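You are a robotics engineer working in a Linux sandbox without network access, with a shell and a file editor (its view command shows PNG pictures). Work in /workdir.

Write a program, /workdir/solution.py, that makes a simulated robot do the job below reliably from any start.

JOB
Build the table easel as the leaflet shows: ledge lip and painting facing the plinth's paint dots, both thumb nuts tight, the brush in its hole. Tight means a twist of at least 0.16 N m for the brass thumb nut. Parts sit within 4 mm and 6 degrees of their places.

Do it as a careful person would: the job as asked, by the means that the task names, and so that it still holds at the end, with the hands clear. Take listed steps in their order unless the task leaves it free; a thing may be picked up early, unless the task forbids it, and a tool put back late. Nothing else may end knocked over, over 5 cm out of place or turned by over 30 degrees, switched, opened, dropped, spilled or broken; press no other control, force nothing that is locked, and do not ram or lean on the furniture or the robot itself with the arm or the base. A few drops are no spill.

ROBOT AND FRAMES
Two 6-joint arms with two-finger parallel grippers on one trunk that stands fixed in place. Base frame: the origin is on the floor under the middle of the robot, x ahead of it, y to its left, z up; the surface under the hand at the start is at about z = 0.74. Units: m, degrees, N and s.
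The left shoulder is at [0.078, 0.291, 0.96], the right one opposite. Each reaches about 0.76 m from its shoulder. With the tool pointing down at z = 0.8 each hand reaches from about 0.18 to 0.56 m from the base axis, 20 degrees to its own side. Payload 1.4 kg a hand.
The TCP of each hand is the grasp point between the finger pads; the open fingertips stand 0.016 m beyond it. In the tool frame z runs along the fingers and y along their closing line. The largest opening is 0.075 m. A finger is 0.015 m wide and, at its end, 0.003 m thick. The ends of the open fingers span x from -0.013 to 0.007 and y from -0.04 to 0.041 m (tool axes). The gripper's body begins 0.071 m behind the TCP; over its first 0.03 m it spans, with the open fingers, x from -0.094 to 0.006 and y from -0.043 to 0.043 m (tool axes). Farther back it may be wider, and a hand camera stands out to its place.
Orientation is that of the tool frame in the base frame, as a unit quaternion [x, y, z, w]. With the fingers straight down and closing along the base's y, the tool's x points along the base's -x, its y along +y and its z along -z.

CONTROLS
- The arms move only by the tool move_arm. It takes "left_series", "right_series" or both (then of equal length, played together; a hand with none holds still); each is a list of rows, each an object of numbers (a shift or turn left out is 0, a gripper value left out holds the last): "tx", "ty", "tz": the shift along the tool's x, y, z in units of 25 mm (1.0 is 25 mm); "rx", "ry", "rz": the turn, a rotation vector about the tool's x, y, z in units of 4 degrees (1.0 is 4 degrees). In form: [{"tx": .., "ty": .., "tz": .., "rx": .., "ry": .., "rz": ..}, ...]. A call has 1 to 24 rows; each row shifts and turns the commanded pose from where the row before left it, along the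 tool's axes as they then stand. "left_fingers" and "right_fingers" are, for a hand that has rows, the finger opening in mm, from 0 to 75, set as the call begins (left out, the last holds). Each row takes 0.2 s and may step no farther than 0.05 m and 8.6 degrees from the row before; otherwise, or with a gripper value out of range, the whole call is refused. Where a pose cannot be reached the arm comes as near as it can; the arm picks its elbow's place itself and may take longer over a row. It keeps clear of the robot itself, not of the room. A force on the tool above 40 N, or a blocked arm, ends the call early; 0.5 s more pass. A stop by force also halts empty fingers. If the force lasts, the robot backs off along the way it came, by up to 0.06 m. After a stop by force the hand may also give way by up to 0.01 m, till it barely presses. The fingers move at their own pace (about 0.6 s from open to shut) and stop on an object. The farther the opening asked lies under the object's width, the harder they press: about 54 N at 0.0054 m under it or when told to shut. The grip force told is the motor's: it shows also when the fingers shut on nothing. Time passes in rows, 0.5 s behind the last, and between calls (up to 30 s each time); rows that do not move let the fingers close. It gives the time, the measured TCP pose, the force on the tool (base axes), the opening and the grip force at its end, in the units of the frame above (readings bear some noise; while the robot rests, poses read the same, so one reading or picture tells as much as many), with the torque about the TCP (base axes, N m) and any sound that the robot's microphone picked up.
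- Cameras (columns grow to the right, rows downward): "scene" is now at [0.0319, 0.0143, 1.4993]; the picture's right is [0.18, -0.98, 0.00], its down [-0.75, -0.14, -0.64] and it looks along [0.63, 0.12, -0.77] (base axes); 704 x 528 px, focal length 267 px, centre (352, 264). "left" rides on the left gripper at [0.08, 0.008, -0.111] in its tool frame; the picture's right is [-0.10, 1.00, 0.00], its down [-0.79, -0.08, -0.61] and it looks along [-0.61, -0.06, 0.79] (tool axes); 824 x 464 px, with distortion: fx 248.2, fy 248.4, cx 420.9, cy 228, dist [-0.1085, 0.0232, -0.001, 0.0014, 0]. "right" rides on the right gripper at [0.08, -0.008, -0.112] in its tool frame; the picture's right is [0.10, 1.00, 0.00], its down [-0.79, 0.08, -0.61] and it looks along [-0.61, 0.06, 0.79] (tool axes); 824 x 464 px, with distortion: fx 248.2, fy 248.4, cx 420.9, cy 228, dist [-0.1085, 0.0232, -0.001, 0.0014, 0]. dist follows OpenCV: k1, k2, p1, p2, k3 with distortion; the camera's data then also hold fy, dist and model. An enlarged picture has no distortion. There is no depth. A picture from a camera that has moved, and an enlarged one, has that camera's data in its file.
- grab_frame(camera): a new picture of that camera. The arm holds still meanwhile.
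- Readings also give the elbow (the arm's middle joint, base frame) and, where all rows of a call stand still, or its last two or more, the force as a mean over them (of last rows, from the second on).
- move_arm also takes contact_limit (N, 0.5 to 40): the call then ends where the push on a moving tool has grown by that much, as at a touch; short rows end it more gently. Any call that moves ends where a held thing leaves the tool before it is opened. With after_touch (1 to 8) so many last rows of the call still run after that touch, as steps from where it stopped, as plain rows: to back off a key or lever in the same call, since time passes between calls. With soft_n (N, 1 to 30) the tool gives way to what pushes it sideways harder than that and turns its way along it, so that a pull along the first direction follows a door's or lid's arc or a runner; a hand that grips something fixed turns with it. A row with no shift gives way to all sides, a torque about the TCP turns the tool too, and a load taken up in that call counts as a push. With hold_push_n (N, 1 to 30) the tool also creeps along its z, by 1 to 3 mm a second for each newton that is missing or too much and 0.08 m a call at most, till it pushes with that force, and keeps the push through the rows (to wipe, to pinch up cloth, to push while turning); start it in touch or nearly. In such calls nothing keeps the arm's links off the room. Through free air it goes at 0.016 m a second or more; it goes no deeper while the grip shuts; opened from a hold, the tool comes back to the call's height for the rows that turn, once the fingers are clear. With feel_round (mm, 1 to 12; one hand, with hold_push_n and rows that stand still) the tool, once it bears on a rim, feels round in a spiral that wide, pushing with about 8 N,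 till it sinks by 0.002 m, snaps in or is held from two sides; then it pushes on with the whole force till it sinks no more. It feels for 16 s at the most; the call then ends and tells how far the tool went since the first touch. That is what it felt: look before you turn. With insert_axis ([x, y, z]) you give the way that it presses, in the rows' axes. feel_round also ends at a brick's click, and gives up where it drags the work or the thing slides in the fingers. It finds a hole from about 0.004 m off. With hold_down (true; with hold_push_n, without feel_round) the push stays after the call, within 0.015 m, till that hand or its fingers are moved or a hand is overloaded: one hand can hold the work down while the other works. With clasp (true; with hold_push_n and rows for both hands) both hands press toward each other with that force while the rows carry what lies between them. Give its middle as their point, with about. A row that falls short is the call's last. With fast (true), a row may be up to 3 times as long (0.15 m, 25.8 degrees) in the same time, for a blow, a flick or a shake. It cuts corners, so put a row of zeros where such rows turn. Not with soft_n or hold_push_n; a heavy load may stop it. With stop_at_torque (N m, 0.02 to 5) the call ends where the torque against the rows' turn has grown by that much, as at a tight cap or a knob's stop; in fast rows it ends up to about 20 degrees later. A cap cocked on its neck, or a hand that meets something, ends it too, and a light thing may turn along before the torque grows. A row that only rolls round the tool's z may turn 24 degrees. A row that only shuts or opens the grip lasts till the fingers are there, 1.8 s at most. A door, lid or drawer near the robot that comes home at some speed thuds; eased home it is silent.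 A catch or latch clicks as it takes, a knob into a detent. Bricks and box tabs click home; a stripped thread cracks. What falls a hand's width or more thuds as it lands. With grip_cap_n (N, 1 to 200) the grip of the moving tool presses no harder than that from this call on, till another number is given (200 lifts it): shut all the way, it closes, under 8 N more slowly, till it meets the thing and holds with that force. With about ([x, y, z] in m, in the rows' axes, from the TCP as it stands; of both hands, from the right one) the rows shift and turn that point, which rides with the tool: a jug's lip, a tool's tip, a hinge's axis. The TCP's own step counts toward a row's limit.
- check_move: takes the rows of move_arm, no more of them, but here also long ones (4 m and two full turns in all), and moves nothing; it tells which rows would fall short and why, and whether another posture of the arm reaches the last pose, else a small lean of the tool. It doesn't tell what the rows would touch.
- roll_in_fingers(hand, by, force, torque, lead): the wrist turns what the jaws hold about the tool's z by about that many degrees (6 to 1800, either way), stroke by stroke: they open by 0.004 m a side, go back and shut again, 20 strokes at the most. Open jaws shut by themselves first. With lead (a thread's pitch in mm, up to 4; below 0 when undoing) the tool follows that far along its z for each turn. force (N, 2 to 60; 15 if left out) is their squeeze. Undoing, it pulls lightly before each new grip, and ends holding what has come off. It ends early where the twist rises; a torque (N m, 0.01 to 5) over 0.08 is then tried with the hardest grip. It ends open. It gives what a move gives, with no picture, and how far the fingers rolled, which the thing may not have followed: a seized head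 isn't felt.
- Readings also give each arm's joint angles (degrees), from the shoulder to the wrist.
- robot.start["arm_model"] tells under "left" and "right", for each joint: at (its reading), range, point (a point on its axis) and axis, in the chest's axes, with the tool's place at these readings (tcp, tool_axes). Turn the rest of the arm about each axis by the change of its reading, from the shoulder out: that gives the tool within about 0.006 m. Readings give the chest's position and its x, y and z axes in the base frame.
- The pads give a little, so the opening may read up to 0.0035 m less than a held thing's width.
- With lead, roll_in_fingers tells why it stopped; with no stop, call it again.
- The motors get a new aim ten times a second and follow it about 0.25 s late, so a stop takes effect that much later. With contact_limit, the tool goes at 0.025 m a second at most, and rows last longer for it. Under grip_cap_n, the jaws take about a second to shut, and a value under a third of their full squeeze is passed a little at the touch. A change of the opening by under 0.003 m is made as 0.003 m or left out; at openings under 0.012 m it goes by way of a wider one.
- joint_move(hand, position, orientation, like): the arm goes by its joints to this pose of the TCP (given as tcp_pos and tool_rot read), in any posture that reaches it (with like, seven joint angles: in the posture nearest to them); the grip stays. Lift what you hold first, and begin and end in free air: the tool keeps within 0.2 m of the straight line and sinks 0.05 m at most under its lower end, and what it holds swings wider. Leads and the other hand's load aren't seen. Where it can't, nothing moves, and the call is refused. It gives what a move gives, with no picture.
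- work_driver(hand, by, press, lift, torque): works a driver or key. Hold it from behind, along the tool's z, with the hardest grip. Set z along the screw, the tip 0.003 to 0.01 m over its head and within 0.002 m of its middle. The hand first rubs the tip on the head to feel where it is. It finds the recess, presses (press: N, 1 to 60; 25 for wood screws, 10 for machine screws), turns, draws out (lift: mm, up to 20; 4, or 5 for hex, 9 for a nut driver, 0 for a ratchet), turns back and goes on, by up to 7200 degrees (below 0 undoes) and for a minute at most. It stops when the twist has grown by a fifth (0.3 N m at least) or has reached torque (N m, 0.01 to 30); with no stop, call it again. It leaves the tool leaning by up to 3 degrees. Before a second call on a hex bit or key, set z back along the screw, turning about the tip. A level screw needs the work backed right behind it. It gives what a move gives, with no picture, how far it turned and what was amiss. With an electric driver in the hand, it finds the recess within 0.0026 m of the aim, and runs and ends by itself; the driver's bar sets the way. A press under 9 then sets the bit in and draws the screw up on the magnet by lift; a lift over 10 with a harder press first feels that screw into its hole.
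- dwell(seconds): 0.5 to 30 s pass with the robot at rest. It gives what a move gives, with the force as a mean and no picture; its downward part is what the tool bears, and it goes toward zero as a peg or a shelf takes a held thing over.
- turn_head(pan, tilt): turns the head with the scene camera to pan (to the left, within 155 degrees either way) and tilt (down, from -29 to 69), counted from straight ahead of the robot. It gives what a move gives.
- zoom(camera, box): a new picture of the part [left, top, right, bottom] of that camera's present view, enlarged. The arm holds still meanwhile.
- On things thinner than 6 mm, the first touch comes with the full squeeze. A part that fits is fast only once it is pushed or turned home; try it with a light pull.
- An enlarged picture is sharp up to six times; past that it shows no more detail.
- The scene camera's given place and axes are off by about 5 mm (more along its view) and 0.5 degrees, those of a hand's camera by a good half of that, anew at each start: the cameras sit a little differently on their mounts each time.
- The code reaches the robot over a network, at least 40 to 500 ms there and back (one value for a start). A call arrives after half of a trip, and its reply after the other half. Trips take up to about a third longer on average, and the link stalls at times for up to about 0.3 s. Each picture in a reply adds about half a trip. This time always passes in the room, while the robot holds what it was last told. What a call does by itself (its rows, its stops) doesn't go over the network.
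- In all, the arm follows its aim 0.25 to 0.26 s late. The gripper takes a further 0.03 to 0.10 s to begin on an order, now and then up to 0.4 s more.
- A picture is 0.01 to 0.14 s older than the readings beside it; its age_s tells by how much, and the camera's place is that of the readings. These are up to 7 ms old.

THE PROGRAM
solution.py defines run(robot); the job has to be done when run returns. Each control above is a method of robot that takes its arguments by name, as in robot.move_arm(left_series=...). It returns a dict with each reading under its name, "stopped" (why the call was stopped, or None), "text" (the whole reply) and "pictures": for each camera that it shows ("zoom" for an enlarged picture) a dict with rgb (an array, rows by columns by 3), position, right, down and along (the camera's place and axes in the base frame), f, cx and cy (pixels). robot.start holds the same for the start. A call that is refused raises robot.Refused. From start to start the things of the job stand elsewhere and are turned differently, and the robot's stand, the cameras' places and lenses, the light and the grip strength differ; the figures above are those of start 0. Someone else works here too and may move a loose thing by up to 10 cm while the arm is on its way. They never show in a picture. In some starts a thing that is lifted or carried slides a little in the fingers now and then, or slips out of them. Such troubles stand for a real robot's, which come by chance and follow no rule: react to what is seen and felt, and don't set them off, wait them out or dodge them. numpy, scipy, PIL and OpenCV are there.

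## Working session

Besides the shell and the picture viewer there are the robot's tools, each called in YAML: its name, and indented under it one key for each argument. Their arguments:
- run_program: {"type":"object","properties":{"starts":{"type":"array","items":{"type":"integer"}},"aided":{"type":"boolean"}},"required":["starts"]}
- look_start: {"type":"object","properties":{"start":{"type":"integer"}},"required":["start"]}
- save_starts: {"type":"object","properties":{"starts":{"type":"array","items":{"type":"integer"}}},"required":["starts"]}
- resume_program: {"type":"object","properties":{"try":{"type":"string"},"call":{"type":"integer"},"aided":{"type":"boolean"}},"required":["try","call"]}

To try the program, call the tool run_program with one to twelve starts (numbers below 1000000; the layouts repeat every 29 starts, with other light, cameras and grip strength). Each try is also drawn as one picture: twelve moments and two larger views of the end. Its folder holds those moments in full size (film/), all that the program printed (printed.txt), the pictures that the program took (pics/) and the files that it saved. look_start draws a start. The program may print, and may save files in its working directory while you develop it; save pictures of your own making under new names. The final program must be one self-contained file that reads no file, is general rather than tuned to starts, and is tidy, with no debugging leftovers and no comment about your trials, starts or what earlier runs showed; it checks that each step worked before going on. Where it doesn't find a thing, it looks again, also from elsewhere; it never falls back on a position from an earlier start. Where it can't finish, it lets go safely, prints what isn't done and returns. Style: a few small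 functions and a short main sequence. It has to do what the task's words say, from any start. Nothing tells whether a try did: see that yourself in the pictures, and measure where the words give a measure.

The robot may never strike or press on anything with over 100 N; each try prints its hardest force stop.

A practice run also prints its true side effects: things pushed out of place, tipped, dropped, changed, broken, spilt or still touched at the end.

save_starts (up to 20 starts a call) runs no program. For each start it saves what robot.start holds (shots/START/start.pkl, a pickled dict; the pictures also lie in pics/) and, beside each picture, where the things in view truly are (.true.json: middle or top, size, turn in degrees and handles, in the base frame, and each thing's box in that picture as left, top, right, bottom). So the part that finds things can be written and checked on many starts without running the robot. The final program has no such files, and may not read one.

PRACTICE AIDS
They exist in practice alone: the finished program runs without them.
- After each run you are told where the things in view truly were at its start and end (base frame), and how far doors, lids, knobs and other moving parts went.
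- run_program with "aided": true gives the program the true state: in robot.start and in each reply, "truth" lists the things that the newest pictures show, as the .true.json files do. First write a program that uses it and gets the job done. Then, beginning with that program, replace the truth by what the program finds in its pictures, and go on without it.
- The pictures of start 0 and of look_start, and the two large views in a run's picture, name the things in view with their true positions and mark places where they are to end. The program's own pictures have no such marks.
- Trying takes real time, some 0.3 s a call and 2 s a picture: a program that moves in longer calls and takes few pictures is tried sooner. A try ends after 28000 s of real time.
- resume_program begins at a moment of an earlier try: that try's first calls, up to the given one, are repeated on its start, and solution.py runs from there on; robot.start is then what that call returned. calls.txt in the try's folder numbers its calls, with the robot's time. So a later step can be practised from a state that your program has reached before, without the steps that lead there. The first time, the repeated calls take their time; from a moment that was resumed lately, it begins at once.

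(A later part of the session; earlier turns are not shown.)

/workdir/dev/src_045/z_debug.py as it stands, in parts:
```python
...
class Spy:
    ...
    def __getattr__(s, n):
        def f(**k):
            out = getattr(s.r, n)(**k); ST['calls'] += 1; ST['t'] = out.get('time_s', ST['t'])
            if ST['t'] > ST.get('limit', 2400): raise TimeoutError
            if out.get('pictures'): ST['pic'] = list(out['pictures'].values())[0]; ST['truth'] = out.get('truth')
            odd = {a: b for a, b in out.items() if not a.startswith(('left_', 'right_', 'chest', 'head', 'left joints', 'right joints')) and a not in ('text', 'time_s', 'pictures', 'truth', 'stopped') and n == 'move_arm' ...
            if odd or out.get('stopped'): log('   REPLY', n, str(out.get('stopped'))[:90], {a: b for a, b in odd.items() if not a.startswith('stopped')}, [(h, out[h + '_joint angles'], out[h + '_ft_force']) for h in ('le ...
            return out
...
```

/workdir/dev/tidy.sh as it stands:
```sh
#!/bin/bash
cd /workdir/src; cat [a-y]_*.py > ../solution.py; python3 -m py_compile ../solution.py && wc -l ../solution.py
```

```bash
cd /workdir; dev/tidy.sh; grep -H "TROUBLE\|REPLY\|DROP" runs/046_*/log.txt | grep -v "torque grew\|on purpose" | cut -c1-220
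```

```text
1907 ../solution.py
runs/046_start174/log.txt:[319 667s]    REPLY move_arm stopped in row 6 (left hand): the held thing left the tool; the commanded pose is now the  {} [('left', [-12.3, 11.4, 0.0, 112.7, 45.4, 102.1, -102.1], [0.5, -0.3, -
runs/046_start174/log.txt:[319 667s] TROUBLE the left arm stopped: stopped in row 6 (left hand): the held thing left the tool; the commanded pose is now the measured one ['travel', 'follow', '_t', 'trace', 'send', 'call'
runs/046_start174/log.txt:[329 693s] TROUBLE the ledge was out of reach ['attempt', 'fit', 'pick', 'make_room', 'fetch']
runs/046_start174/log.txt:[656 1423s]    REPLY move_arm None {'heard': 'thud'} [('left', [57.5, 26.1, 0.0, 127.2, 24.7, 88.9, -51.3], [-0.3, -2.3, -1.2])]
runs/046_start174/log.txt:[657 1425s] TROUBLE the nut was out of reach ['fasten', 'fit', 'pick', 'make_room', 'fetch']
runs/046_start174/log.txt:[698 1532s] TROUBLE the nut was not found ['attempt', 'fasten', 'fit', 'next_part', 'locate']
runs/046_start174/log.txt:[712 1553s] TROUBLE the nut was out of reach ['fasten', 'fit', 'pick', 'make_room', 'fetch']
runs/046_start174/log.txt:[751 1660s] TROUBLE the nut was not found ['attempt', 'fasten', 'fit', 'next_part', 'locate']
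runs/046_start174/log.txt:[790 1758s] TROUBLE the nut was not found ['attempt', 'fasten', 'fit', 'next_part', 'locate']
runs/046_start174/log.txt:[830 1860s] TROUBLE the nut was not found ['attempt', 'fasten', 'fit', 'next_part', 'locate']
runs/046_start174/log.txt:[871 1962s] TROUBLE the nut was not found ['attempt', 'fasten', 'fit', 'next_part', 'locate']
runs/046_start174/log.txt:[871 1962s] TROUBLE the nut was not found ['<module>', 'run', 'main', 'run', 'attempt']
runs/046_start177/log.txt:[139 249s] TROUBLE the upright was out of reach ['attempt', 'fit', 'pick', 'make_room', 'fetch']
runs/046_start177/log.txt:[144 262s] TROUBLE the upright was out of reach ['attempt', 'fit', 'pick', 'make_room', 'fetch']
runs/046_start177/log.txt:[146 262s] TROUBLE the upright was out of reach ['attempt', 'fit', 'pick', 'make_room', 'fetch']
runs/046_start177/log.txt:[148 262s] TROUBLE the upright was out of reach ['attempt', 'fit', 'pick', 'make_room', 'fetch']
runs/046_start177/log.txt:[150 262s] TROUBLE the upright was out of reach ['attempt', 'fit', 'pick', 'make_room', 'fetch']
runs/046_start177/log.txt:[154 262s] TROUBLE the upright was out of reach ['attempt', 'fit', 'pick', 'make_room', 'fetch']
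runs/046_start177/log.txt:[156 262s] TROUBLE the upright was out of reach ['attempt', 'fit', 'pick', 'make_room', 'fetch']
runs/046_start177/log.txt:[156 262s] TROUBLE the upright was out of reach ['<module>', 'run', 'main', 'run', 'attempt']
runs/046_start178/log.txt:[162 295s]    REPLY move_arm None {'the left forearm leant on something, up to 11 N': ''} [('left', [42.1, 35.1, 0.0, 98.1, 60.7, 90.1, -5.1], [1.7, -0.6, 3.4])]
runs/046_start178/log.txt:[162 295s] TROUBLE the left arm stopped: the left forearm leant on something, up to 11 N ['travel', 'follow', '_t', 'trace', 'send', 'call']
runs/046_start178/log.txt:[163 298s]    REPLY move_arm None {'the left forearm leant on something, up to 11 N': ''} [('left', [41.9, 35.2, 0.0, 93.3, 76.1, 90.1, -5.1], [-0.5, 0.1, -1.6])]
runs/046_start178/log.txt:[163 298s] TROUBLE the left arm stopped: the left forearm leant on something, up to 11 N ['withdraw', 'follow', '_t', 'trace', 'send', 'call']
runs/046_start178/log.txt:[336 579s]    REPLY move_arm None {'left hand out of reach, approached as far as the arm can': 'row 15 (row 15: joint 4 at its end (1 is at the shoulder); short by 0.003 m and 0.0 degrees)'} [('
runs/046_start178/log.txt:[336 579s] TROUBLE the left arm stopped: left hand out of reach, approached as far as the arm can ['travel', 'follow', '_t', 'trace', 'send', 'call']
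runs/046_start178/log.txt:[338 587s]    REPLY move_arm stopped in row 23 (left hand): the arm was blocked; the commanded pose is now the measured {'stops so far': 1} [('left', [-53.6, -34.9, 0.0, 77.9, 76.7, 48.7, 51.0],
runs/046_start178/log.txt:[338 587s] TROUBLE the left arm stopped: stopped in row 23 (left hand): the arm was blocked; the commanded pose is now the measured one ['travel', 'follow', '_t', 'trace', 'send', 'call']
runs/046_start178/log.txt:[340 595s]    REPLY move_arm None {'stops so far': 1} [('left', [-34.3, -12.7, 0.0, 76.2, 76.1, 60.7, 12.6], [-1.2, 1.4, 1.4])]
runs/046_start178/log.txt:[341 600s]    REPLY move_arm None {'stops so far': 1} [('left', [16.2, 43.9, 0.0, 70.2, 73.1, 90.1, -84.0], [-2.5, 0.8, -0.4])]
runs/046_start178/log.txt:[343 604s]    REPLY move_arm None {'stops so far': 1} [('left', [16.1, 45.8, 0.0, 76.4, 65.6, 90.5, -83.9], [1.5, -1.3, 4.5])]
runs/046_start178/log.txt:[344 605s]    REPLY move_arm None {'stops so far': 1} [('left', [16.0, 45.7, 0.0, 76.6, 65.4, 90.4, -83.9], [2.3, -1.3, 1.0])]
runs/046_start178/log.txt:[345 607s]    REPLY move_arm None {'stops so far': 1} [('left', [16.0, 45.7, 0.0, 76.7, 65.3, 90.4, -83.9], [2.1, -1.8, 0.4])]
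runs/046_start178/log.txt:[346 609s]    REPLY move_arm None {'stops so far': 1} [('left', [15.5, 42.6, 0.0, 70.9, 74.4, 90.1, -83.8], [-0.4, -0.7, -0.5])]
runs/046_start178/log.txt:[347 611s]    REPLY move_arm None {'stops so far': 1} [('left', [15.5, 42.6, 0.0, 70.4, 74.8, 89.9, -83.7], [0.2, -0.4, -0.7])]
runs/046_start178/log.txt:[348 613s]    REPLY move_arm None {'stops so far': 1} [('left', [9.0, 41.6, 0.0, 72.0, 73.9, 70.0, -90.5], [1.2, -0.8, 2.1])]
runs/046_start178/log.txt:[350 616s]    REPLY move_arm None {'stops so far': 1} [('left', [9.6, 43.1, 0.0, 76.3, 67.4, 69.8, -89.1], [-0.8, 1.6, 1.4])]
runs/046_start178/log.txt:[352 618s]    REPLY move_arm None {'stops so far': 1} [('left', [10.1, 44.4, 0.0, 78.4, 63.7, 69.7, -88.6], [0.2, -0.3, 1.3])]
runs/046_start178/log.txt:[353 620s]    REPLY move_arm None {'stops so far': 1} [('left', [10.1, 44.5, 0.0, 78.2, 63.9, 69.6, -88.7], [-0.8, 0.1, 1.1])]
runs/046_start178/log.txt:[354 622s]    REPLY move_arm None {'stops so far': 1} [('left', [10.3, 44.4, 0.0, 78.2, 64.0, 69.7, -88.7], [0.4, -0.4, 1.1])]
runs/046_start178/log.txt:[355 623s]    REPLY move_arm None {'stops so far': 1} [('left', [10.4, 44.5, 0.0, 78.2, 64.0, 69.7, -88.7], [-0.3, 0.5, 1.5])]
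runs/046_start178/log.txt:[356 625s]    REPLY move_arm None {'stops so far': 1} [('left', [10.3, 42.3, 0.0, 74.4, 70.5, 69.7, -88.7], [-0.2, 0.5, -1.7])]
runs/046_start178/log.txt:[359 630s]    REPLY move_arm None {'stops so far': 1} [('left', [16.1, 5.0, 0.0, 74.0, 46.4, 80.5, -81.1], [-0.4, 1.6, -1.8])]
runs/046_start178/log.txt:[360 634s]    REPLY move_arm None {'stops so far': 1} [('left', [22.6, 22.7, 0.0, 92.7, 64.9, 72.0, -67.9], [0.9, 0.7, 0.2])]
runs/046_start178/log.txt:[362 638s]    REPLY move_arm None {'stops so far': 1} [('right', [54.0, -7.0, 0.0, 120.2, 39.1, 103.4, 67.2], [-1.6, -1.3, -0.6])]
runs/046_start178/log.txt:[366 641s]    REPLY move_arm None {'stops so far': 1} [('left', [21.8, 23.6, 0.0, 94.0, 62.2, 70.7, -67.5], [-0.4, -0.1, 0.9])]
runs/046_start178/log.txt:[367 643s]    REPLY move_arm None {'stops so far': 1} [('left', [21.9, 23.6, 0.0, 95.0, 60.9, 70.9, -67.5], [0.7, 0.3, -0.4])]
runs/046_start178/log.txt:[370 646s]    REPLY move_arm None {'stops so far': 1} [('left', [22.1, 24.0, 0.0, 94.2, 61.8, 71.0, -67.8], [0.3, -1.6, 0.9])]
runs/046_start178/log.txt:[371 648s]    REPLY move_arm None {'stops so far': 1} [('left', [21.9, 23.8, 0.0, 94.4, 61.9, 71.0, -68.5], [-2.0, 0.6, 0.4])]
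runs/046_start178/log.txt:[372 650s]    REPLY move_arm None {'stops so far': 1} [('left', [22.1, 23.8, 0.0, 94.4, 61.9, 71.0, -68.1], [0.1, -0.2, 1.6])]
runs/046_start178/log.txt:[373 653s]    REPLY move_arm None {'stops so far': 1} [('left', [22.1, 23.7, 0.0, 94.9, 61.4, 71.0, -68.4], [0.7, -1.1, 0.2])]
runs/046_start178/log.txt:[376 656s]    REPLY move_arm None {'stops so far': 1} [('left', [22.1, 24.4, 0.0, 96.7, 58.9, 71.0, -68.5], [1.4, -0.5, 2.4])]
runs/046_start178/log.txt:[379 658s]    REPLY move_arm None {'stops so far': 1} [('left', [22.1, 24.4, 0.0, 96.7, 58.8, 71.0, -68.6], [0.0, 0.6, -1.4])]
runs/046_start178/log.txt:[380 659s]    REPLY move_arm None {'stops so far': 1} [('left', [22.1, 24.4, 0.0, 96.7, 58.8, 71.0, -68.6], [0.0, 0.3, -0.6])]
runs/046_start178/log.txt:[381 661s]    REPLY move_arm None {'stops so far': 1} [('left', [20.9, 21.3, 0.0, 89.2, 69.9, 71.0, -69.6], [-0.4, -0.2, -1.7])]
runs/046_start178/log.txt:[385 667s]    REPLY move_arm None {'stops so far': 1} [('right', [-18.0, -46.9, 0.0, 122.1, 39.9, 83.1, -2.0], [1.9, -0.4, 1.9])]
runs/046_start178/log.txt:[386 668s]    REPLY move_arm None {'stops so far': 1} [('left', [20.9, 21.1, 0.0, 89.1, 70.1, 71.1, -69.6], [-0.3, 0.0, -1.5])]
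runs/046_start178/log.txt:[387 672s]    REPLY move_arm None {'stops so far': 1} [('left', [-2.1, 20.0, 0.0, 92.3, 52.8, 96.7, -7.3], [1.0, -0.7, 1.9])]
runs/046_start178/log.txt:[388 676s]    REPLY move_arm None {'stops so far': 1} [('left', [-12.1, 27.7, 0.0, 111.5, 40.1, 119.1, 66.7], [2.2, 1.1, -0.5])]
runs/046_start178/log.txt:[390 678s]    REPLY move_arm None {'stops so far': 1} [('left', [-13.6, 31.0, 0.0, 111.8, 35.5, 119.1, 66.4], [0.3, -0.8, 0.6])]
runs/046_start178/log.txt:[392 680s]    REPLY move_arm None {'stops so far': 1} [('left', [-14.6, 34.2, 0.0, 113.0, 31.9, 118.8, 65.7], [-0.9, -0.7, 0.9])]
runs/046_start178/log.txt:[393 682s]    REPLY move_arm None {'stops so far': 1} [('left', [-14.5, 34.3, 0.0, 112.4, 32.0, 118.6, 65.6], [0.1, 0.4, 1.4])]
runs/046_start178/log.txt:[394 684s]    REPLY move_arm None {'stops so far': 1} [('left', [-14.4, 34.1, 0.0, 112.9, 31.3, 118.8, 65.2], [-0.2, -0.5, 1.1])]
runs/046_start178/log.txt:[395 686s]    REPLY move_arm None {'stops so far': 1} [('left', [-14.2, 35.0, 0.0, 111.8, 31.8, 119.0, 65.0], [0.9, 0.8, 1.9])]
runs/046_start178/log.txt:[396 688s]    REPLY move_arm None {'stops so far': 1} [('left', [-14.3, 35.0, 0.0, 112.1, 31.3, 119.1, 65.0], [-1.2, 0.3, 1.5])]
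runs/046_start178/log.txt:[397 690s]    REPLY move_arm None {'stops so far': 1} [('left', [-14.2, 30.2, 0.0, 109.9, 38.7, 119.2, 65.2], [-0.1, 0.0, -1.5])]
runs/046_start178/log.txt:[400 696s]    REPLY move_arm None {'stops so far': 1} [('left', [-0.2, 19.4, 0.0, 85.8, 57.3, 90.1, -18.9], [-0.9, 0.1, -2.3])]
runs/046_start178/log.txt:[401 700s]    REPLY move_arm None {'stops so far': 1} [('left', [18.1, 20.2, 0.0, 81.0, 77.0, 63.2, -71.0], [0.7, 0.3, 0.3])]
runs/046_start178/log.txt:[403 704s]    REPLY move_arm None {'stops so far': 1} [('right', [58.0, -12.1, 0.0, 101.5, 40.0, 103.7, 84.6], [-0.7, -1.3, -2.3])]
runs/046_start178/log.txt:[407 706s]    REPLY move_arm None {'stops so far': 1} [('left', [18.1, 18.6, 0.0, 84.5, 73.3, 62.8, -68.7], [2.2, -1.1, 1.2])]
runs/046_start178/log.txt:[408 709s]    REPLY move_arm None {'stops so far': 1} [('left', [17.9, 18.2, 0.0, 86.1, 71.8, 62.8, -68.7], [1.4, -0.5, 1.1])]
runs/046_start178/log.txt:[409 711s]    REPLY move_arm None {'stops so far': 1} [('left', [18.0, 18.2, 0.0, 86.0, 72.3, 62.8, -68.7], [1.6, -0.1, 0.8])]
runs/046_start178/log.txt:[413 714s]    REPLY move_arm None {'stops so far': 1} [('left', [18.5, 17.9, 0.0, 92.2, 66.1, 62.9, -68.9], [2.8, 0.1, -0.4])]
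runs/046_start178/log.txt:[414 716s]    REPLY move_arm None {'stops so far': 1} [('left', [18.3, 17.8, 0.0, 92.9, 65.3, 62.9, -69.0], [0.4, 0.1, 0.3])]
runs/046_start178/log.txt:[418 720s]    REPLY move_arm None {'stops so far': 1} [('left', [18.3, 18.1, 0.0, 96.3, 61.7, 63.1, -69.2], [0.8, 0.0, -0.2])]
runs/046_start178/log.txt:[425 725s]    REPLY move_arm None {'stops so far': 1} [('left', [18.4, 19.2, 0.0, 97.7, 59.8, 63.0, -69.9], [0.4, -0.2, -0.5])]
runs/046_start178/log.txt:[426 727s]    REPLY move_arm None {'stops so far': 1} [('left', [18.4, 19.6, 0.0, 99.6, 56.9, 62.9, -69.9], [2.0, -0.1, 3.0])]
runs/046_start178/log.txt:[430 729s]    REPLY move_arm None {'stops so far': 1} [('left', [18.4, 19.5, 0.0, 99.8, 56.7, 62.8, -69.9], [1.3, 0.1, 1.5])]
runs/046_start178/log.txt:[431 730s]    REPLY move_arm None {'stops so far': 1} [('left', [18.5, 19.5, 0.0, 99.7, 56.8, 62.8, -69.9], [0.2, 0.8, 0.1])]
runs/046_start178/log.txt:[432 733s]    REPLY move_arm None {'stops so far': 1} [('left', [15.0, 15.7, 0.0, 94.6, 67.5, 62.6, -73.7], [-0.1, -0.4, -2.3])]
runs/046_start178/log.txt:[436 738s]    REPLY move_arm None {'stops so far': 1} [('right', [-18.2, -46.3, 0.0, 122.4, 39.3, 82.8, -1.9], [1.1, 1.5, 1.4])]
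runs/046_start178/log.txt:[437 740s]    REPLY move_arm None {'stops so far': 1} [('left', [14.9, 15.6, 0.0, 94.5, 67.5, 62.6, -73.7], [-0.7, 0.1, -1.1])]
runs/046_start178/log.txt:[438 744s]    REPLY move_arm None {'stops so far': 1} [('left', [-3.4, 42.1, 0.0, 93.2, 50.1, 110.2, -102.0], [-1.1, 0.3, 1.8])]
runs/046_start178/log.txt:[440 746s]    REPLY move_arm None {'stops so far': 1} [('left', [-4.2, 46.3, 0.0, 91.9, 47.4, 110.2, -101.8], [-2.5, -1.1, 0.0])]
runs/046_start178/log.txt:[442 748s]    REPLY move_arm None {'stops so far': 1} [('left', [-4.6, 48.6, 0.0, 93.1, 43.7, 110.1, -102.5], [-0.4, -0.6, 0.4])]
runs/046_start178/log.txt:[443 749s]    REPLY move_arm None {'stops so far': 1} [('left', [-4.6, 48.7, 0.0, 93.0, 43.8, 110.1, -102.5], [-0.9, -1.4, 2.5])]
runs/046_start178/log.txt:[444 752s]    REPLY move_arm None {'stops so far': 1} [('left', [-4.6, 44.4, 0.0, 92.4, 49.5, 110.0, -101.9], [-0.5, -0.2, -2.2])]
runs/046_start178/log.txt:[447 758s]    REPLY move_arm None {'stops so far': 1} [('left', [3.2, 14.2, 0.0, 85.4, 71.7, 96.6, 5.8], [0.9, 0.5, -0.8])]
runs/046_start178/log.txt:[448 762s]    REPLY move_arm None {'stops so far': 1} [('left', [10.0, 17.6, 0.0, 90.3, 76.2, 71.3, 99.8], [-0.2, -0.6, 1.2])]
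runs/046_start178/log.txt:[450 766s]    REPLY move_arm None {'stops so far': 1} [('right', [64.3, -4.2, 0.0, 106.8, 36.0, 124.7, 63.7], [-1.1, -3.4, -1.8])]
runs/046_start178/log.txt:[454 769s]    REPLY move_arm None {'stops so far': 1} [('left', [10.1, 17.1, 0.0, 92.6, 74.3, 71.3, 101.0], [2.3, 0.2, 0.6])]
runs/046_start178/log.txt:[455 771s]    REPLY move_arm None {'stops so far': 1} [('left', [10.1, 16.8, 0.0, 93.8, 73.0, 71.3, 101.0], [-0.7, 0.9, 1.1])]
runs/046_start178/log.txt:[456 773s]    REPLY move_arm None {'stops so far': 1} [('left', [10.2, 16.7, 0.0, 93.9, 73.0, 71.3, 100.8], [0.4, -0.3, 1.1])]
runs/046_start178/log.txt:[460 777s]    REPLY move_arm None {'stops so far': 1} [('left', [10.3, 16.6, 0.0, 94.0, 73.2, 71.5, 100.6], [1.0, -0.1, 0.5])]
runs/046_start178/log.txt:[464 780s]    REPLY move_arm None {'stops so far': 1} [('left', [10.6, 17.2, 0.0, 96.4, 69.9, 71.5, 100.6], [0.6, 0.1, 1.6])]
runs/046_start178/log.txt:[468 784s]    REPLY move_arm None {'stops so far': 1} [('left', [10.5, 17.8, 0.0, 99.0, 66.8, 71.5, 100.6], [1.0, 0.4, 0.7])]
runs/046_start178/log.txt:[469 786s]    REPLY move_arm None {'stops so far': 1} [('left', [10.6, 17.9, 0.0, 99.5, 66.0, 71.4, 100.7], [1.8, -0.4, 1.3])]
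runs/046_start178/log.txt:[470 787s]    REPLY move_arm None {'stops so far': 1} [('left', [10.8, 18.0, 0.0, 99.4, 66.1, 71.4, 100.8], [-2.4, 0.8, -1.7])]
< truncated lines 101-345 >
...Y move_arm None {'stops so far': 1} [('left', [36.7, 33.4, 0.0, 65.4, 80.3, 105.9, 54.3], [-3.2, 2.0, -0.3])]
runs/046_start178/log.txt:[757 1444s]    REPLY move_arm None {'stops so far': 1} [('left', [33.6, 33.7, 0.0, 65.0, 81.3, 74.5, -66.0], [-2.9, 0.8, 0.4])]
runs/046_start178/log.txt:[758 1445s]    REPLY move_arm None {'stops so far': 1} [('left', [33.7, 33.7, 0.0, 65.0, 81.3, 74.4, -66.2], [-1.3, 1.5, -1.0])]
runs/046_start178/log.txt:[759 1446s]    REPLY move_arm None {'stops so far': 1} [('left', [33.6, 33.7, 0.0, 65.1, 81.3, 74.4, -66.0], [-1.5, -0.5, -0.7])]
runs/046_start178/log.txt:[760 1451s]    REPLY move_arm None {'stops so far': 1} [('left', [36.6, 33.0, 0.0, 66.1, 79.9, 105.9, 54.2], [-2.5, 3.1, -1.0])]
runs/046_start178/log.txt:[761 1452s]    REPLY move_arm None {'stops so far': 1} [('left', [36.6, 33.1, 0.0, 66.0, 79.9, 105.9, 54.2], [-2.6, 2.0, -0.3])]
runs/046_start178/log.txt:[762 1458s]    REPLY move_arm None {'stops so far': 1} [('left', [33.4, 34.0, 0.0, 64.7, 81.5, 74.4, -66.3], [-2.6, 1.2, 0.3])]
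runs/046_start178/log.txt:[763 1459s]    REPLY move_arm None {'stops so far': 1} [('left', [33.6, 33.9, 0.0, 64.7, 81.4, 74.4, -66.2], [-2.2, 1.9, 0.1])]
runs/046_start178/log.txt:[764 1460s]    REPLY move_arm None {'stops so far': 1} [('left', [33.6, 33.9, 0.0, 64.8, 81.4, 74.4, -66.2], [-2.1, -0.7, -1.5])]
runs/046_start178/log.txt:[765 1464s]    REPLY move_arm None {'stops so far': 1} [('left', [36.7, 33.0, 0.0, 66.2, 79.9, 105.8, 54.2], [-2.5, 2.0, -1.8])]
runs/046_start178/log.txt:[766 1466s]    REPLY move_arm None {'stops so far': 1} [('left', [36.7, 32.8, 0.0, 66.7, 79.2, 105.7, 54.1], [1.1, -1.9, 1.5])]
runs/046_start178/log.txt:[767 1467s]    REPLY move_arm None {'stops so far': 1} [('left', [36.6, 32.9, 0.0, 66.5, 79.3, 105.7, 54.1], [-0.3, -0.2, 0.7])]
runs/046_start178/log.txt:[768 1472s]    REPLY move_arm None {'stops so far': 1} [('left', [33.5, 33.9, 0.0, 64.9, 81.5, 74.5, -66.1], [-2.6, 1.2, 0.7])]
runs/046_start178/log.txt:[769 1473s]    REPLY move_arm None {'stops so far': 1} [('left', [33.7, 34.0, 0.0, 64.8, 81.5, 74.5, -66.0], [-2.3, 2.2, 0.6])]
runs/046_start178/log.txt:[770 1474s]    REPLY move_arm None {'stops so far': 1} [('left', [33.6, 34.0, 0.0, 64.9, 81.5, 74.5, -66.0], [-2.0, -0.1, -0.8])]
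runs/046_start178/log.txt:[771 1478s]    REPLY move_arm None {'stops so far': 1} [('left', [36.6, 33.2, 0.0, 66.2, 79.9, 105.9, 54.1], [-2.8, 2.4, -1.1])]
runs/046_start178/log.txt:[772 1480s]    REPLY move_arm None {'stops so far': 1} [('left', [36.6, 33.6, 0.0, 65.5, 80.3, 105.8, 54.1], [-2.7, 3.5, -0.4])]
runs/046_start178/log.txt:[773 1486s]    REPLY move_arm None {'stops so far': 1} [('left', [33.5, 34.3, 0.0, 64.4, 81.5, 74.9, -65.9], [0.0, 0.9, 0.1])]
runs/046_start178/log.txt:[774 1487s]    REPLY move_arm None {'stops so far': 1} [('left', [33.7, 34.2, 0.0, 64.5, 81.4, 74.9, -65.9], [-1.5, 1.0, 0.3])]
runs/046_start178/log.txt:[775 1488s]    REPLY move_arm None {'stops so far': 1} [('left', [33.7, 34.2, 0.0, 64.6, 81.4, 74.9, -65.9], [0.8, -0.3, 0.0])]
runs/046_start178/log.txt:[776 1492s]    REPLY move_arm None {'stops so far': 1} [('left', [36.7, 33.4, 0.0, 65.8, 79.9, 105.8, 54.3], [-2.8, 3.4, -1.2])]
runs/046_start178/log.txt:[777 1494s]    REPLY move_arm None {'stops so far': 1} [('left', [36.7, 33.6, 0.0, 65.4, 80.5, 105.8, 54.4], [-2.4, 3.6, 0.2])]
runs/046_start178/log.txt:[779 1498s]    REPLY move_arm None {'stops so far': 1} [('left', [35.5, 28.9, 0.0, 73.3, 69.3, 96.6, 16.0], [1.7, -1.4, 2.7])]
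runs/046_start178/log.txt:[780 1500s]    REPLY move_arm None {'stops so far': 1} [('left', [35.6, 28.8, 0.0, 73.5, 69.1, 96.1, 14.4], [4.0, -2.9, 3.3])]
runs/046_start178/log.txt:[781 1501s]    REPLY move_arm None {'stops so far': 1} [('left', [35.4, 28.8, 0.0, 73.4, 68.9, 95.2, 11.5], [0.8, -2.6, 3.4])]
runs/046_start178/log.txt:[782 1502s]    REPLY move_arm None {'stops so far': 1} [('left', [35.2, 28.8, 0.0, 73.4, 68.7, 94.2, 8.6], [1.6, -1.6, 3.5])]
runs/046_start178/log.txt:[783 1503s]    REPLY move_arm None {'stops so far': 1} [('left', [35.2, 28.4, 0.0, 74.1, 68.1, 93.5, 6.1], [1.6, -1.6, 4.4])]
runs/046_start178/log.txt:[784 1505s]    REPLY move_arm None {'stops so far': 1} [('left', [35.2, 28.5, 0.0, 73.9, 68.1, 92.6, 3.4], [-1.0, 0.8, 0.4])]
runs/046_start178/log.txt:[785 1506s]    REPLY move_arm None {'stops so far': 1} [('left', [35.0, 28.5, 0.0, 74.0, 68.0, 91.5, 0.4], [-0.5, -1.0, 1.8])]
runs/046_start178/log.txt:[786 1508s]    REPLY move_arm None {'stops so far': 1} [('left', [34.7, 28.5, 0.0, 73.9, 68.0, 90.5, -2.3], [0.0, -0.2, 2.0])]
runs/046_start178/log.txt:[787 1509s]    REPLY move_arm None {'stops so far': 1} [('left', [34.6, 28.6, 0.0, 73.9, 68.0, 89.7, -4.8], [-1.2, -1.3, 0.7])]
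runs/046_start178/log.txt:[788 1510s]    REPLY move_arm None {'stops so far': 1} [('left', [34.6, 28.5, 0.0, 73.9, 67.9, 89.8, -4.6], [0.4, -0.3, -0.2])]
runs/046_start178/log.txt:[789 1511s]    REPLY move_arm None {'stops so far': 1} [('left', [34.7, 28.5, 0.0, 73.9, 67.9, 89.8, -4.6], [-0.8, -0.1, 0.1])]
runs/046_start178/log.txt:[790 1514s]    REPLY move_arm None {'stops so far': 1} [('left', [34.6, 28.5, 0.0, 63.5, 79.3, 89.9, -4.1], [-1.4, 1.1, -2.1])]
runs/046_start178/log.txt:[793 1519s]    REPLY move_arm None {'stops so far': 1} [('left', [-34.5, -34.8, 0.0, 118.8, 39.4, 91.8, -2.0], [1.4, 0.2, 1.4])]
runs/046_start178/log.txt:[794 1520s]    REPLY move_arm None {'stops so far': 1} [('right', [-19.1, -47.0, 0.0, 121.7, 40.2, 81.6, -2.4], [0.1, -0.1, 0.0])]
runs/046_start178/log.txt:[795 1525s]    REPLY move_arm None {'stops so far': 1} [('right', [14.0, 45.8, 0.0, 63.5, 68.5, 111.1, 86.2], [-3.5, -1.4, -0.2])]
runs/046_start178/log.txt:[797 1527s]    REPLY move_arm None {'stops so far': 1} [('right', [13.1, 48.1, 0.0, 65.1, 64.6, 111.1, 85.6], [-0.2, 0.4, 1.2])]
runs/046_start178/log.txt:[799 1530s]    REPLY move_arm None {'stops so far': 1} [('right', [12.9, 49.2, 0.0, 67.8, 60.5, 111.1, 85.2], [0.4, 0.0, 1.0])]
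runs/046_start178/log.txt:[800 1531s]    REPLY move_arm None {'stops so far': 1} [('right', [12.9, 49.2, 0.0, 67.9, 60.5, 111.1, 85.2], [0.0, 0.8, 2.2])]
runs/046_start178/log.txt:[801 1533s]    REPLY move_arm None {'stops so far': 1} [('right', [12.9, 47.9, 0.0, 63.3, 67.3, 111.2, 85.2], [-0.6, 0.3, -1.9])]
runs/046_start178/log.txt:[804 1541s]    REPLY move_arm None {'stops so far': 1} [('right', [45.4, 27.1, 0.0, 84.1, 67.6, 82.3, 34.5], [1.8, 1.5, 0.3])]
runs/046_start178/log.txt:[805 1545s]    REPLY move_arm None {'stops so far': 1} [('right', [54.1, 33.6, 0.0, 87.5, 44.4, 80.0, -35.2], [-1.3, -2.5, -1.0])]
runs/046_start178/log.txt:[807 1552s]    REPLY move_arm None {'stops so far': 1} [('left', [16.9, -21.3, 0.0, 110.2, 77.2, 73.6, -34.2], [-1.3, 1.4, -1.4])]
runs/046_start178/log.txt:[811 1554s]    REPLY move_arm None {'stops so far': 1} [('right', [54.2, 34.0, 0.0, 88.6, 42.8, 79.9, -35.2], [-0.1, -0.1, 1.4])]
runs/046_start178/log.txt:[812 1556s]    REPLY move_arm None {'stops so far': 1} [('right', [54.2, 34.0, 0.0, 89.7, 41.4, 79.8, -34.9], [-0.3, -0.2, 1.3])]
runs/046_start178/log.txt:[813 1558s]    REPLY move_arm None {'stops so far': 1} [('right', [54.1, 34.5, 0.0, 88.6, 42.4, 79.7, -35.0], [0.2, 0.0, 1.5])]
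runs/046_start178/log.txt:[814 1560s]    REPLY move_arm None {'stops so far': 1} [('right', [54.0, 34.4, 0.0, 89.3, 41.8, 79.6, -35.0], [0.8, 0.8, 1.2])]
runs/046_start178/log.txt:[815 1562s]    REPLY move_arm None {'stops so far': 1} [('right', [54.0, 34.1, 0.0, 89.6, 41.2, 79.6, -35.0], [1.0, 0.6, -0.5])]
runs/046_start178/log.txt:[816 1564s]    REPLY move_arm None {'stops so far': 1} [('right', [54.1, 34.1, 0.0, 88.8, 42.1, 79.7, -35.1], [0.1, 0.0, 1.7])]
runs/046_start178/log.txt:[820 1568s]    REPLY move_arm None {'stops so far': 1} [('right', [54.1, 35.2, 0.0, 90.4, 39.4, 79.6, -35.2], [0.6, 0.6, 1.4])]
runs/046_start178/log.txt:[821 1574s]    REPLY move_arm None {'stops so far': 1} [('right', [54.2, 35.5, 0.0, 90.5, 39.3, 79.2, -35.4], [1.2, 1.8, -0.3])]
runs/046_start178/log.txt:[822 1575s]    REPLY move_arm None {'stops so far': 1} [('right', [54.1, 35.5, 0.0, 90.5, 39.2, 79.4, -35.3], [-1.2, -0.1, -1.2])]
runs/046_start178/log.txt:[825 1578s]    REPLY move_arm None {'stops so far': 1} [('right', [54.3, 36.3, 0.0, 91.1, 37.9, 79.6, -35.2], [0.7, -0.1, 3.0])]
runs/046_start178/log.txt:[826 1579s]    REPLY move_arm None {'stops so far': 1} [('right', [54.3, 36.3, 0.0, 91.0, 38.0, 79.6, -35.2], [-1.0, -1.7, -0.9])]
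runs/046_start178/log.txt:[827 1580s]    REPLY move_arm None {'stops so far': 1} [('right', [54.4, 36.3, 0.0, 90.9, 38.0, 79.6, -35.2], [-0.7, -2.1, -0.3])]
runs/046_start178/log.txt:[828 1582s]    REPLY move_arm None {'stops so far': 1} [('right', [53.6, 31.5, 0.0, 86.7, 47.6, 79.5, -35.8], [-0.1, 0.8, -1.4])]
runs/046_start178/log.txt:[832 1588s]    REPLY move_arm None {'stops so far': 1} [('left', [-34.7, -34.7, 0.0, 118.9, 39.4, 91.3, -2.7], [0.4, -0.4, 1.7])]
runs/046_start178/log.txt:[833 1592s]    REPLY move_arm None {'stops so far': 1} [('right', [-18.2, -45.6, 0.0, 120.7, 40.2, 82.8, -2.1], [0.7, 0.3, 1.2])]
runs/046_start183/log.txt:[713 1353s]    REPLY move_arm None {'right hand out of reach, approached as far as the arm can': "row 6 (row 6: the arm can't take that pose from this posture; short by 0.004 m and 0.0 degrees)"
runs/046_start183/log.txt:[713 1353s] TROUBLE the right arm stopped: right hand out of reach, approached as far as the arm can ['travel', 'follow', '_t', 'trace', 'send', 'call']
runs/046_start184/log.txt:[209 348s]    REPLY move_arm None {'left hand out of reach, approached as far as the arm can': "row 1 (row 1: the arm would meet the robot's body; short by 0.003 m and 0.0 degrees)"} [('left', [
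runs/046_start184/log.txt:[209 348s] TROUBLE the left arm stopped: left hand out of reach, approached as far as the arm can ['line', 'follow', '_t', 'trace', 'send', 'call']
runs/046_start184/log.txt:[214 354s]    REPLY move_arm None {'left hand out of reach, approached as far as the arm can': "row 4 (row 4: the arm would meet the robot's body; short by 0.003 m and 0.0 degrees)"} [('left', [
runs/046_start184/log.txt:[216 355s]    REPLY move_arm None {'left hand out of reach, approached as far as the arm can': "row 1 (row 1: the arm would meet the robot's body; short by 0.005 m and 1.0 degrees)"} [('left', [
runs/046_start184/log.txt:[216 355s] TROUBLE the left arm stopped: left hand out of reach, approached as far as the arm can ['line', 'follow', '_t', 'trace', 'send', 'call']
runs/046_start184/log.txt:[221 362s]    REPLY move_arm None {'left hand out of reach, approached as far as the arm can': "row 4 (row 4: the arm would meet the robot's body; short by 0.003 m and 0.0 degrees)"} [('left', [
runs/046_start184/log.txt:[223 363s]    REPLY move_arm None {'left hand out of reach, approached as far as the arm can': "row 1 (row 1: the arm would meet the robot's body; short by 0.004 m and 1.0 degrees)"} [('left', [
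runs/046_start184/log.txt:[223 363s] TROUBLE the left arm stopped: left hand out of reach, approached as far as the arm can ['line', 'follow', '_t', 'trace', 'send', 'call']
runs/046_start184/log.txt:[230 371s]    REPLY move_arm None {'left hand out of reach, approached as far as the arm can': "row 1 (row 1: the arm would meet the robot's body; short by 0.005 m and 1.0 degrees)"} [('left', [
runs/046_start184/log.txt:[230 371s] TROUBLE the left arm stopped: left hand out of reach, approached as far as the arm can ['line', 'follow', '_t', 'trace', 'send', 'call']
runs/046_start184/log.txt:[235 378s]    REPLY move_arm None {'left hand out of reach, approached as far as the arm can': "row 4 (row 4: the arm would meet the robot's body; short by 0.003 m and 0.0 degrees)"} [('left', [
runs/046_start184/log.txt:[237 379s]    REPLY move_arm None {'left hand out of reach, approached as far as the arm can': "row 1 (row 1: the arm would meet the robot's body; short by 0.005 m and 1.0 degrees)"} [('left', [
runs/046_start184/log.txt:[237 379s] TROUBLE the left arm stopped: left hand out of reach, approached as far as the arm can ['line', 'follow', '_t', 'trace', 'send', 'call']
runs/046_start184/log.txt:[242 386s]    REPLY move_arm None {'left hand out of reach, approached as far as the arm can': "row 4 (row 4: the arm would meet the robot's body; short by 0.004 m and 0.0 degrees)"} [('left', [
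runs/046_start184/log.txt:[244 387s]    REPLY move_arm None {'left hand out of reach, approached as far as the arm can': "row 2 (row 2: the arm would meet the robot's body; short by 0.007 m and 0.0 degrees)"} [('left', [
runs/046_start184/log.txt:[244 387s] TROUBLE the left arm stopped: left hand out of reach, approached as far as the arm can ['line', 'follow', '_t', 'trace', 'send', 'call']
runs/046_start184/log.txt:[249 394s]    REPLY move_arm None {'left hand out of reach, approached as far as the arm can': "row 3 (row 3: the arm would meet the robot's body; short by 0.003 m and 0.0 degrees)"} [('left', [
runs/046_start184/log.txt:[251 395s]    REPLY move_arm None {'left hand out of reach, approached as far as the arm can': "row 1 (row 1: the arm would meet the robot's body; short by 0.006 m and 1.0 degrees)"} [('left', [
runs/046_start184/log.txt:[251 395s] TROUBLE the left arm stopped: left hand out of reach, approached as far as the arm can ['line', 'follow', '_t', 'trace', 'send', 'call']
runs/046_start184/log.txt:[251 395s] TROUBLE the left arm stopped: left hand out of reach, approached as far as the arm can ['<module>', 'run', 'main', 'run', 'attempt']
runs/046_start189/log.txt:[254 419s]    REPLY move_arm None {'right hand out of reach, approached as far as the arm can': "row 4 (row 4: the arm can't take that pose from this posture; short by 0.011 m and 1.0 degrees)"}
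runs/046_start189/log.txt:[254 419s] TROUBLE the right arm stopped: right hand out of reach, approached as far as the arm can ['travel', 'follow', '_t', 'trace', 'send', 'call']
runs/046_start189/log.txt:[570 982s] TROUBLE the nut was out of reach ['fasten', 'fit', 'pick', 'make_room', 'fetch']
runs/046_start189/log.txt:[730 1322s] TROUBLE the brush was not where it had been ['run', 'attempt', 'fit', 'pick']
runs/046_start190/log.txt:[453 761s]    REPLY move_arm None {'left hand out of reach, approached as far as the arm can': 'row 10 (row 10: joint 4 at its end (1 is at the shoulder); short by 0.003 m and 0.0 degrees)'} [('
runs/046_start190/log.txt:[453 761s] TROUBLE the left arm stopped: left hand out of reach, approached as far as the arm can ['travel', 'follow', '_t', 'trace', 'send', 'call']
runs/046_start190/log.txt:[457 776s]    REPLY move_arm stopped in row 15 (left hand): the held thing left the tool; the commanded pose is now the {'heard': 'thud'} [('left', [35.8, 53.0, 0.0, 55.7, 58.2, 84.4, -56.5], [1
runs/046_start190/log.txt:[457 776s] TROUBLE the left arm stopped: stopped in row 15 (left hand): the held thing left the tool; the commanded pose is now the measured one ['travel', 'follow', '_t', 'trace', 'send', 'call
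```

```bash
cd /workdir; sed -i "s/and a not in ('text', 'time_s',/and a not in ('stops so far', 'text', 'time_s',/" src/z_debug.py; grep -v "  obs\|settle\|press\|inspect\|rub \|stops so far" runs/046_start177/log.txt | cut -c1-200 | tail -42; echo; grep -v "  obs\|settle\|press\|inspect\|rub \|stops so far" runs/046_start184/log.txt | grep -A22 "STEP 7" | cut -c1-330
```

```text
[143 262s]   search upright scene v62 0.66 [750.3 -123.8 747.8 89.4 13.0 13.3]
[144 262s]   search upright scene v63 0.64 [749.1 -120.6 748.0 17.6 -118.7 -118.5]
[144 262s]   choose upright [749.1 -120.6 748.0] -85.0 inf left tilt 89 skew 0
[144 262s]   choose upright [749.1 -120.6 748.0] None inf left tilt 89 skew 0
[144 262s]   choose upright [749.1 -120.6 748.0] None inf left tilt 89 skew 0
[144 262s] TROUBLE the upright was out of reach ['attempt', 'fit', 'pick', 'make_room', 'fetch']
[145 262s]   search upright scene v64 0.65 [755.6 -138.6 747.0 89.9 13.6 13.6]
[146 262s]   search upright scene v65 0.63 [764.0 -167.4 747.2 89.9 13.3 13.7]
[146 262s]   choose upright [764.0 -167.4 747.2] -85.0 inf left tilt 89 skew 0
[146 262s]   choose upright [764.0 -167.4 747.2] None inf left tilt 89 skew 0
[146 262s]   choose upright [764.0 -167.4 747.2] None inf left tilt 89 skew 0
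[146 262s] TROUBLE the upright was out of reach ['attempt', 'fit', 'pick', 'make_room', 'fetch']
[147 262s]   search upright scene v66 0.62 [764.5 -166.1 747.1 17.6 -116.9 -118.6]
[148 262s]   search upright scene v67 0.62 [765.6 -172.7 747.2 89.7 13.2 13.6]
[148 262s]   choose upright [765.6 -172.7 747.2] -85.0 inf left tilt 89 skew 0
[148 262s]   choose upright [765.6 -172.7 747.2] None inf left tilt 89 skew 0
[148 262s]   choose upright [765.6 -172.7 747.2] None inf left tilt 89 skew 0
[148 262s] TROUBLE the upright was out of reach ['attempt', 'fit', 'pick', 'make_room', 'fetch']
[149 262s]   search upright scene v68 0.63 [757.2 -140.8 746.8 17.8 -116.5 -118.6]
[150 262s]   search upright scene v69 0.64 [742.3 -94.3 747.0 17.9 -117.5 -118.7]
[150 262s]   choose upright [742.3 -94.3 747.0] -85.0 inf left tilt 89 skew 0
[150 262s]   choose upright [742.3 -94.3 747.0] None inf left tilt 89 skew 0
[150 262s]   choose upright [742.3 -94.3 747.0] None inf left tilt 89 skew 0
[150 262s] TROUBLE the upright was out of reach ['attempt', 'fit', 'pick', 'make_room', 'fetch']
[151 262s]   search upright scene v70 0.74 [755.6 -141.3 747.8 89.4 13.0 13.3]
[152 262s]   search upright scene v71 0.58 [755.6 -141.3 747.8 89.4 13.0 13.3]
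[152 262s]   search upright scene v70 0.61 [718.4 -50.2 759.5 16.5 -119.6 -117.9]
[153 262s]   search upright scene v72 0.57 [718.4 -50.2 759.5 16.5 -119.6 -117.9]
[153 262s]   search upright scene v70 0.66 [690.7 9.5 770.1 17.1 -118.3 -118.2]
[154 262s]   search upright scene v73 0.64 [696.5 58.8 747.1 17.8 -118.0 -118.6]
[154 262s]   choose upright [696.5 58.8 747.1] -85.0 inf left tilt 89 skew 0
[154 262s]   choose upright [696.5 58.8 747.1] None inf left tilt 89 skew 0
[154 262s] TROUBLE the upright was out of reach ['attempt', 'fit', 'pick', 'make_room', 'fetch']
[155 262s]   search upright scene v74 0.66 [696.6 58.4 748.0 89.3 13.3 12.9]
[156 262s]   search upright scene v75 0.63 [697.7 59.0 746.5 17.1 -117.4 -118.2]
[156 262s]   choose upright [697.7 59.0 746.5] -85.0 inf left tilt 89 skew 0
[156 262s]   choose upright [697.7 59.0 746.5] None inf left tilt 89 skew 0
[156 262s] TROUBLE the upright was out of reach ['attempt', 'fit', 'pick', 'make_room', 'fetch']
[156 262s] TROUBLE the upright was out of reach ['<module>', 'run', 'main', 'run', 'attempt']
[156 262s] STEP 6 recover [] cpu 55
[156 262s] STEP 7 clear_away [] cpu 55
[156 262s] END cpu 55

[201 328s] STEP 7 fit ['spacer', 2] cpu 47
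[201 328s]   choose spacer [246.6 -6.3 752.8] 85.0 10.9 left tilt 20 skew 15
[209 348s]    REPLY move_arm None {'left hand out of reach, approached as far as the arm can': "row 1 (row 1: the arm would meet the robot's body; short by 0.003 m and 0.0 degrees)"} [('left', [57.7, 33.0, 0.0, 106.6, 41.9, 71.7, -104.8], [0.9, 0.7, 1.7])]
[209 348s] TROUBLE the left arm stopped: left hand out of reach, approached as far as the arm can ['line', 'follow', '_t', 'trace', 'send', 'call']
[210 350s]   choose spacer [246.6 -6.3 752.5] 85.0 10.8 left tilt 20 skew 15
[214 354s]    REPLY move_arm None {'left hand out of reach, approached as far as the arm can': "row 4 (row 4: the arm would meet the robot's body; short by 0.003 m and 0.0 degrees)"} [('left', [58.1, 33.0, 0.0, 106.1, 43.5, 72.2, -104.6], [-0.4, 0.5, 0.9])]
[216 355s]    REPLY move_arm None {'left hand out of reach, approached as far as the arm can': "row 1 (row 1: the arm would meet the robot's body; short by 0.005 m and 1.0 degrees)"} [('left', [58.1, 33.0, 0.0, 106.1, 43.5, 72.2, -104.6], [0.6, 0.8, 1.7])]
[216 355s] TROUBLE the left arm stopped: left hand out of reach, approached as far as the arm can ['line', 'follow', '_t', 'trace', 'send', 'call']
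[217 358s]   choose spacer [246.3 -6.3 752.6] 85.0 12.9 left tilt 20 skew 15
[221 362s]    REPLY move_arm None {'left hand out of reach, approached as far as the arm can': "row 4 (row 4: the arm would meet the robot's body; short by 0.003 m and 0.0 degrees)"} [('left', [58.2, 33.3, 0.0, 105.7, 43.6, 72.0, -104.1], [0.4, 0.7, 1.6])]
[223 363s]    REPLY move_arm None {'left hand out of reach, approached as far as the arm can': "row 1 (row 1: the arm would meet the robot's body; short by 0.004 m and 1.0 degrees)"} [('left', [58.2, 33.4, 0.0, 105.8, 43.5, 72.0, -104.1], [0.5, 0.1, 1.2])]
[223 363s] TROUBLE the left arm stopped: left hand out of reach, approached as far as the arm can ['line', 'follow', '_t', 'trace', 'send', 'call']
[224 366s]   choose spacer [246.4 -6.3 752.6] 85.0 14.9 left tilt 20 skew 15
[230 371s]    REPLY move_arm None {'left hand out of reach, approached as far as the arm can': "row 1 (row 1: the arm would meet the robot's body; short by 0.005 m and 1.0 degrees)"} [('left', [57.9, 32.7, 0.0, 106.7, 43.0, 71.9, -104.7], [0.5, -0.1, 1.4])]
[230 371s] TROUBLE the left arm stopped: left hand out of reach, approached as far as the arm can ['line', 'follow', '_t', 'trace', 'send', 'call']
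[231 374s]   choose spacer [246.6 -6.1 752.7] 85.0 16.8 left tilt 20 skew 15
[235 378s]    REPLY move_arm None {'left hand out of reach, approached as far as the arm can': "row 4 (row 4: the arm would meet the robot's body; short by 0.003 m and 0.0 degrees)"} [('left', [58.0, 32.8, 0.0, 106.5, 42.9, 71.9, -104.0], [0.6, 1.7, 0.9])]
[237 379s]    REPLY move_arm None {'left hand out of reach, approached as far as the arm can': "row 1 (row 1: the arm would meet the robot's body; short by 0.005 m and 1.0 degrees)"} [('left', [58.0, 32.8, 0.0, 106.6, 42.9, 71.9, -103.9], [0.9, -0.1, 1.4])]
[237 379s] TROUBLE the left arm stopped: left hand out of reach, approached as far as the arm can ['line', 'follow', '_t', 'trace', 'send', 'call']
[238 382s]   choose spacer [246.3 -6.2 752.6] 85.0 18.9 left tilt 20 skew 15
[242 386s]    REPLY move_arm None {'left hand out of reach, approached as far as the arm can': "row 4 (row 4: the arm would meet the robot's body; short by 0.004 m and 0.0 degrees)"} [('left', [57.9, 33.1, 0.0, 106.1, 43.2, 71.9, -104.4], [0.8, 0.1, 1.4])]
[244 387s]    REPLY move_arm None {'left hand out of reach, approached as far as the arm can': "row 2 (row 2: the arm would meet the robot's body; short by 0.007 m and 0.0 degrees)"} [('left', [57.9, 33.2, 0.0, 106.1, 43.2, 71.9, -104.4], [1.2, 1.0, 0.9])]
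[244 387s] TROUBLE the left arm stopped: left hand out of reach, approached as far as the arm can ['line', 'follow', '_t', 'trace', 'send', 'call']
```

```bash
cd /workdir; awk '/STEP 13/{f=1} f' runs/046_start174/log.txt | grep -v "press\|inspect\|rub \|stops so far" | cut -c1-200 | head -60; ls runs/046_start174/film
```

```text
[651 1398s] STEP 13 fasten [2] cpu 115
[651 1398s]   choose nut [260.9 43.5 747.8] 85.0 inf left tilt 70 skew 0
[651 1398s]   choose nut [260.9 43.5 747.8] None inf left tilt 70 skew 0
[654 1415s]   obs nut left v239 OK 0.86 [-2.1 -0.4 0.7 -0.1 0.4 -0.1] -> [259.4 43.5 748.2]
[655 1418s]   settle 1 [0.4 1.8 -0.8] [0.0 0.4 -0.3] droop [-0.4 -1.2 0.9 -0.3 0.1 -0.2]
[656 1423s]    REPLY move_arm None {'heard': 'thud'} [('left', [57.5, 26.1, 0.0, 127.2, 24.7, 88.9, -51.3], [-0.3, -2.3, -1.2])]
[657 1425s] TROUBLE the nut was out of reach ['fasten', 'fit', 'pick', 'make_room', 'fetch']
[658 1425s]   search nut left v240 0.33 None
[661 1435s]   search nut scene v241 0.33 None
[665 1435s]   search nut scene v242 0.69 [692.2 14.1 751.7 42.3 31.1 68.6]
[666 1435s]   search nut scene v246 0.48 [692.2 14.1 751.7 42.3 31.1 68.6]
[666 1435s]   search nut scene v242 0.66 [686.2 -6.6 751.7 41.9 31.8 69.1]
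[667 1435s]   search nut scene v247 0.26 [686.2 -6.6 751.7 41.9 31.8 69.1]
[667 1435s]   search nut scene v242 0.40 None
[668 1453s]   watch left True [364.9 265.7 1145.4]
[669 1453s]   search nut left v248 0.48 None
[671 1462s]   watch right True [200.0 -108.5 1147.9]
[672 1462s]   search nut right v249 0.00 None
[674 1470s]   watch left True [136.2 492.2 1057.1]
[675 1470s]   search nut left v250 0.42 None
[677 1478s]   watch right True [218.9 -376.7 1116.6]
[678 1478s]   search nut right v251 0.00 None
[680 1487s]   watch left True [364.4 130.5 1022.1]
[681 1487s]   search nut left v252 0.57 [694.3 14.6 746.9 -3.9 34.1 -43.0]
[682 1487s]   search nut left v253 0.41 [694.3 14.6 746.9 -3.9 34.1 -43.0]
[682 1487s]   search nut left v252 0.61 [683.1 -5.1 752.0 31.5 24.2 69.4]
[683 1487s]   search nut left v254 0.41 [683.1 -5.1 752.0 31.5 24.2 69.4]
[683 1487s]   search nut left v252 0.55 [681.6 7.4 755.7 32.1 23.8 71.0]
[684 1487s]   search nut left v255 0.54 [681.6 7.4 755.7 32.1 23.8 71.0]
[686 1504s]   watch right True [363.8 -55.7 940.1]
[687 1504s]   search nut right v256 0.49 None
[689 1513s]   watch left True [397.2 320.2 1073.0]
[690 1513s]   search nut left v257 0.00 None
[692 1521s]   watch right True [456.6 -176.2 1086.4]
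[693 1521s]   search nut right v258 0.00 None
[695 1528s]   watch left True [174.3 539.9 1038.8]
[696 1528s]   search nut left v259 0.00 None
[697 1532s]   watch left True [342.0 466.4 1019.6]
[698 1532s]   search nut left v260 0.00 None
[698 1532s] TROUBLE the nut was not found ['attempt', 'fasten', 'fit', 'next_part', 'locate']
[700 1536s]   search nut scene v261 0.46 None
[704 1536s]   search nut scene v262 0.67 [684.1 -14.2 751.8 41.3 31.3 69.6]
[705 1536s]   search nut scene v266 0.43 [684.1 -14.2 751.8 41.3 31.3 69.6]
[705 1536s]   search nut scene v262 0.66 [692.5 14.9 751.9 41.3 31.2 67.6]
[706 1536s]   search nut scene v267 0.43 [692.5 14.9 751.9 41.3 31.2 67.6]
[706 1536s]   search nut scene v262 0.62 [690.4 3.2 751.7 41.7 27.7 63.3]
[707 1536s]   search nut scene v268 0.20 [690.4 3.2 751.7 41.7 27.7 63.3]
[708 1553s]   watch right True [362.3 -61.5 990.3]
[709 1553s]   search nut right v269 0.60 [708.2 13.5 747.8 48.0 0.1 141.8]
[710 1553s]   search nut right v270 0.43 [708.2 13.5 747.8 48.0 0.1 141.8]
[710 1553s]   search nut right v269 0.59 [684.7 5.3 751.7 32.9 25.2 71.3]
[711 1553s]   search nut right v271 0.46 [684.7 5.3 751.7 32.9 25.2 71.3]
[711 1553s]   search nut right v269 0.51 [681.4 -6.6 751.8 32.6 25.1 71.7]
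[712 1553s]   search nut right v272 0.65 [711.4 12.0 747.5 -37.1 29.2 -129.7]
[712 1553s]   choose nut [711.4 12.0 747.5] 85.0 inf left tilt 70 skew 0
[712 1553s]   choose nut [711.4 12.0 747.5] None inf left tilt 70 skew 0
[712 1553s] TROUBLE the nut was out of reach ['fasten', 'fit', 'pick', 'make_room', 'fetch']
[714 1566s]   search nut scene v273 0.45 None
[718 1566s]   search nut scene v274 0.59 [683.9 -16.1 751.7 41.1 31.4 68.6]
[719 1566s]   search nut scene v278 0.41 [683.9 -16.1 751.7 41.1 31.4 68.6]
00_0s.png
01_46s.png
02_99s.png
03_189s.png
04_303s.png
05_468s.png
06_683s.png
07_841s.png
08_1042s.png
09_1352s.png
10_1668s.png
11_1966s.png
```

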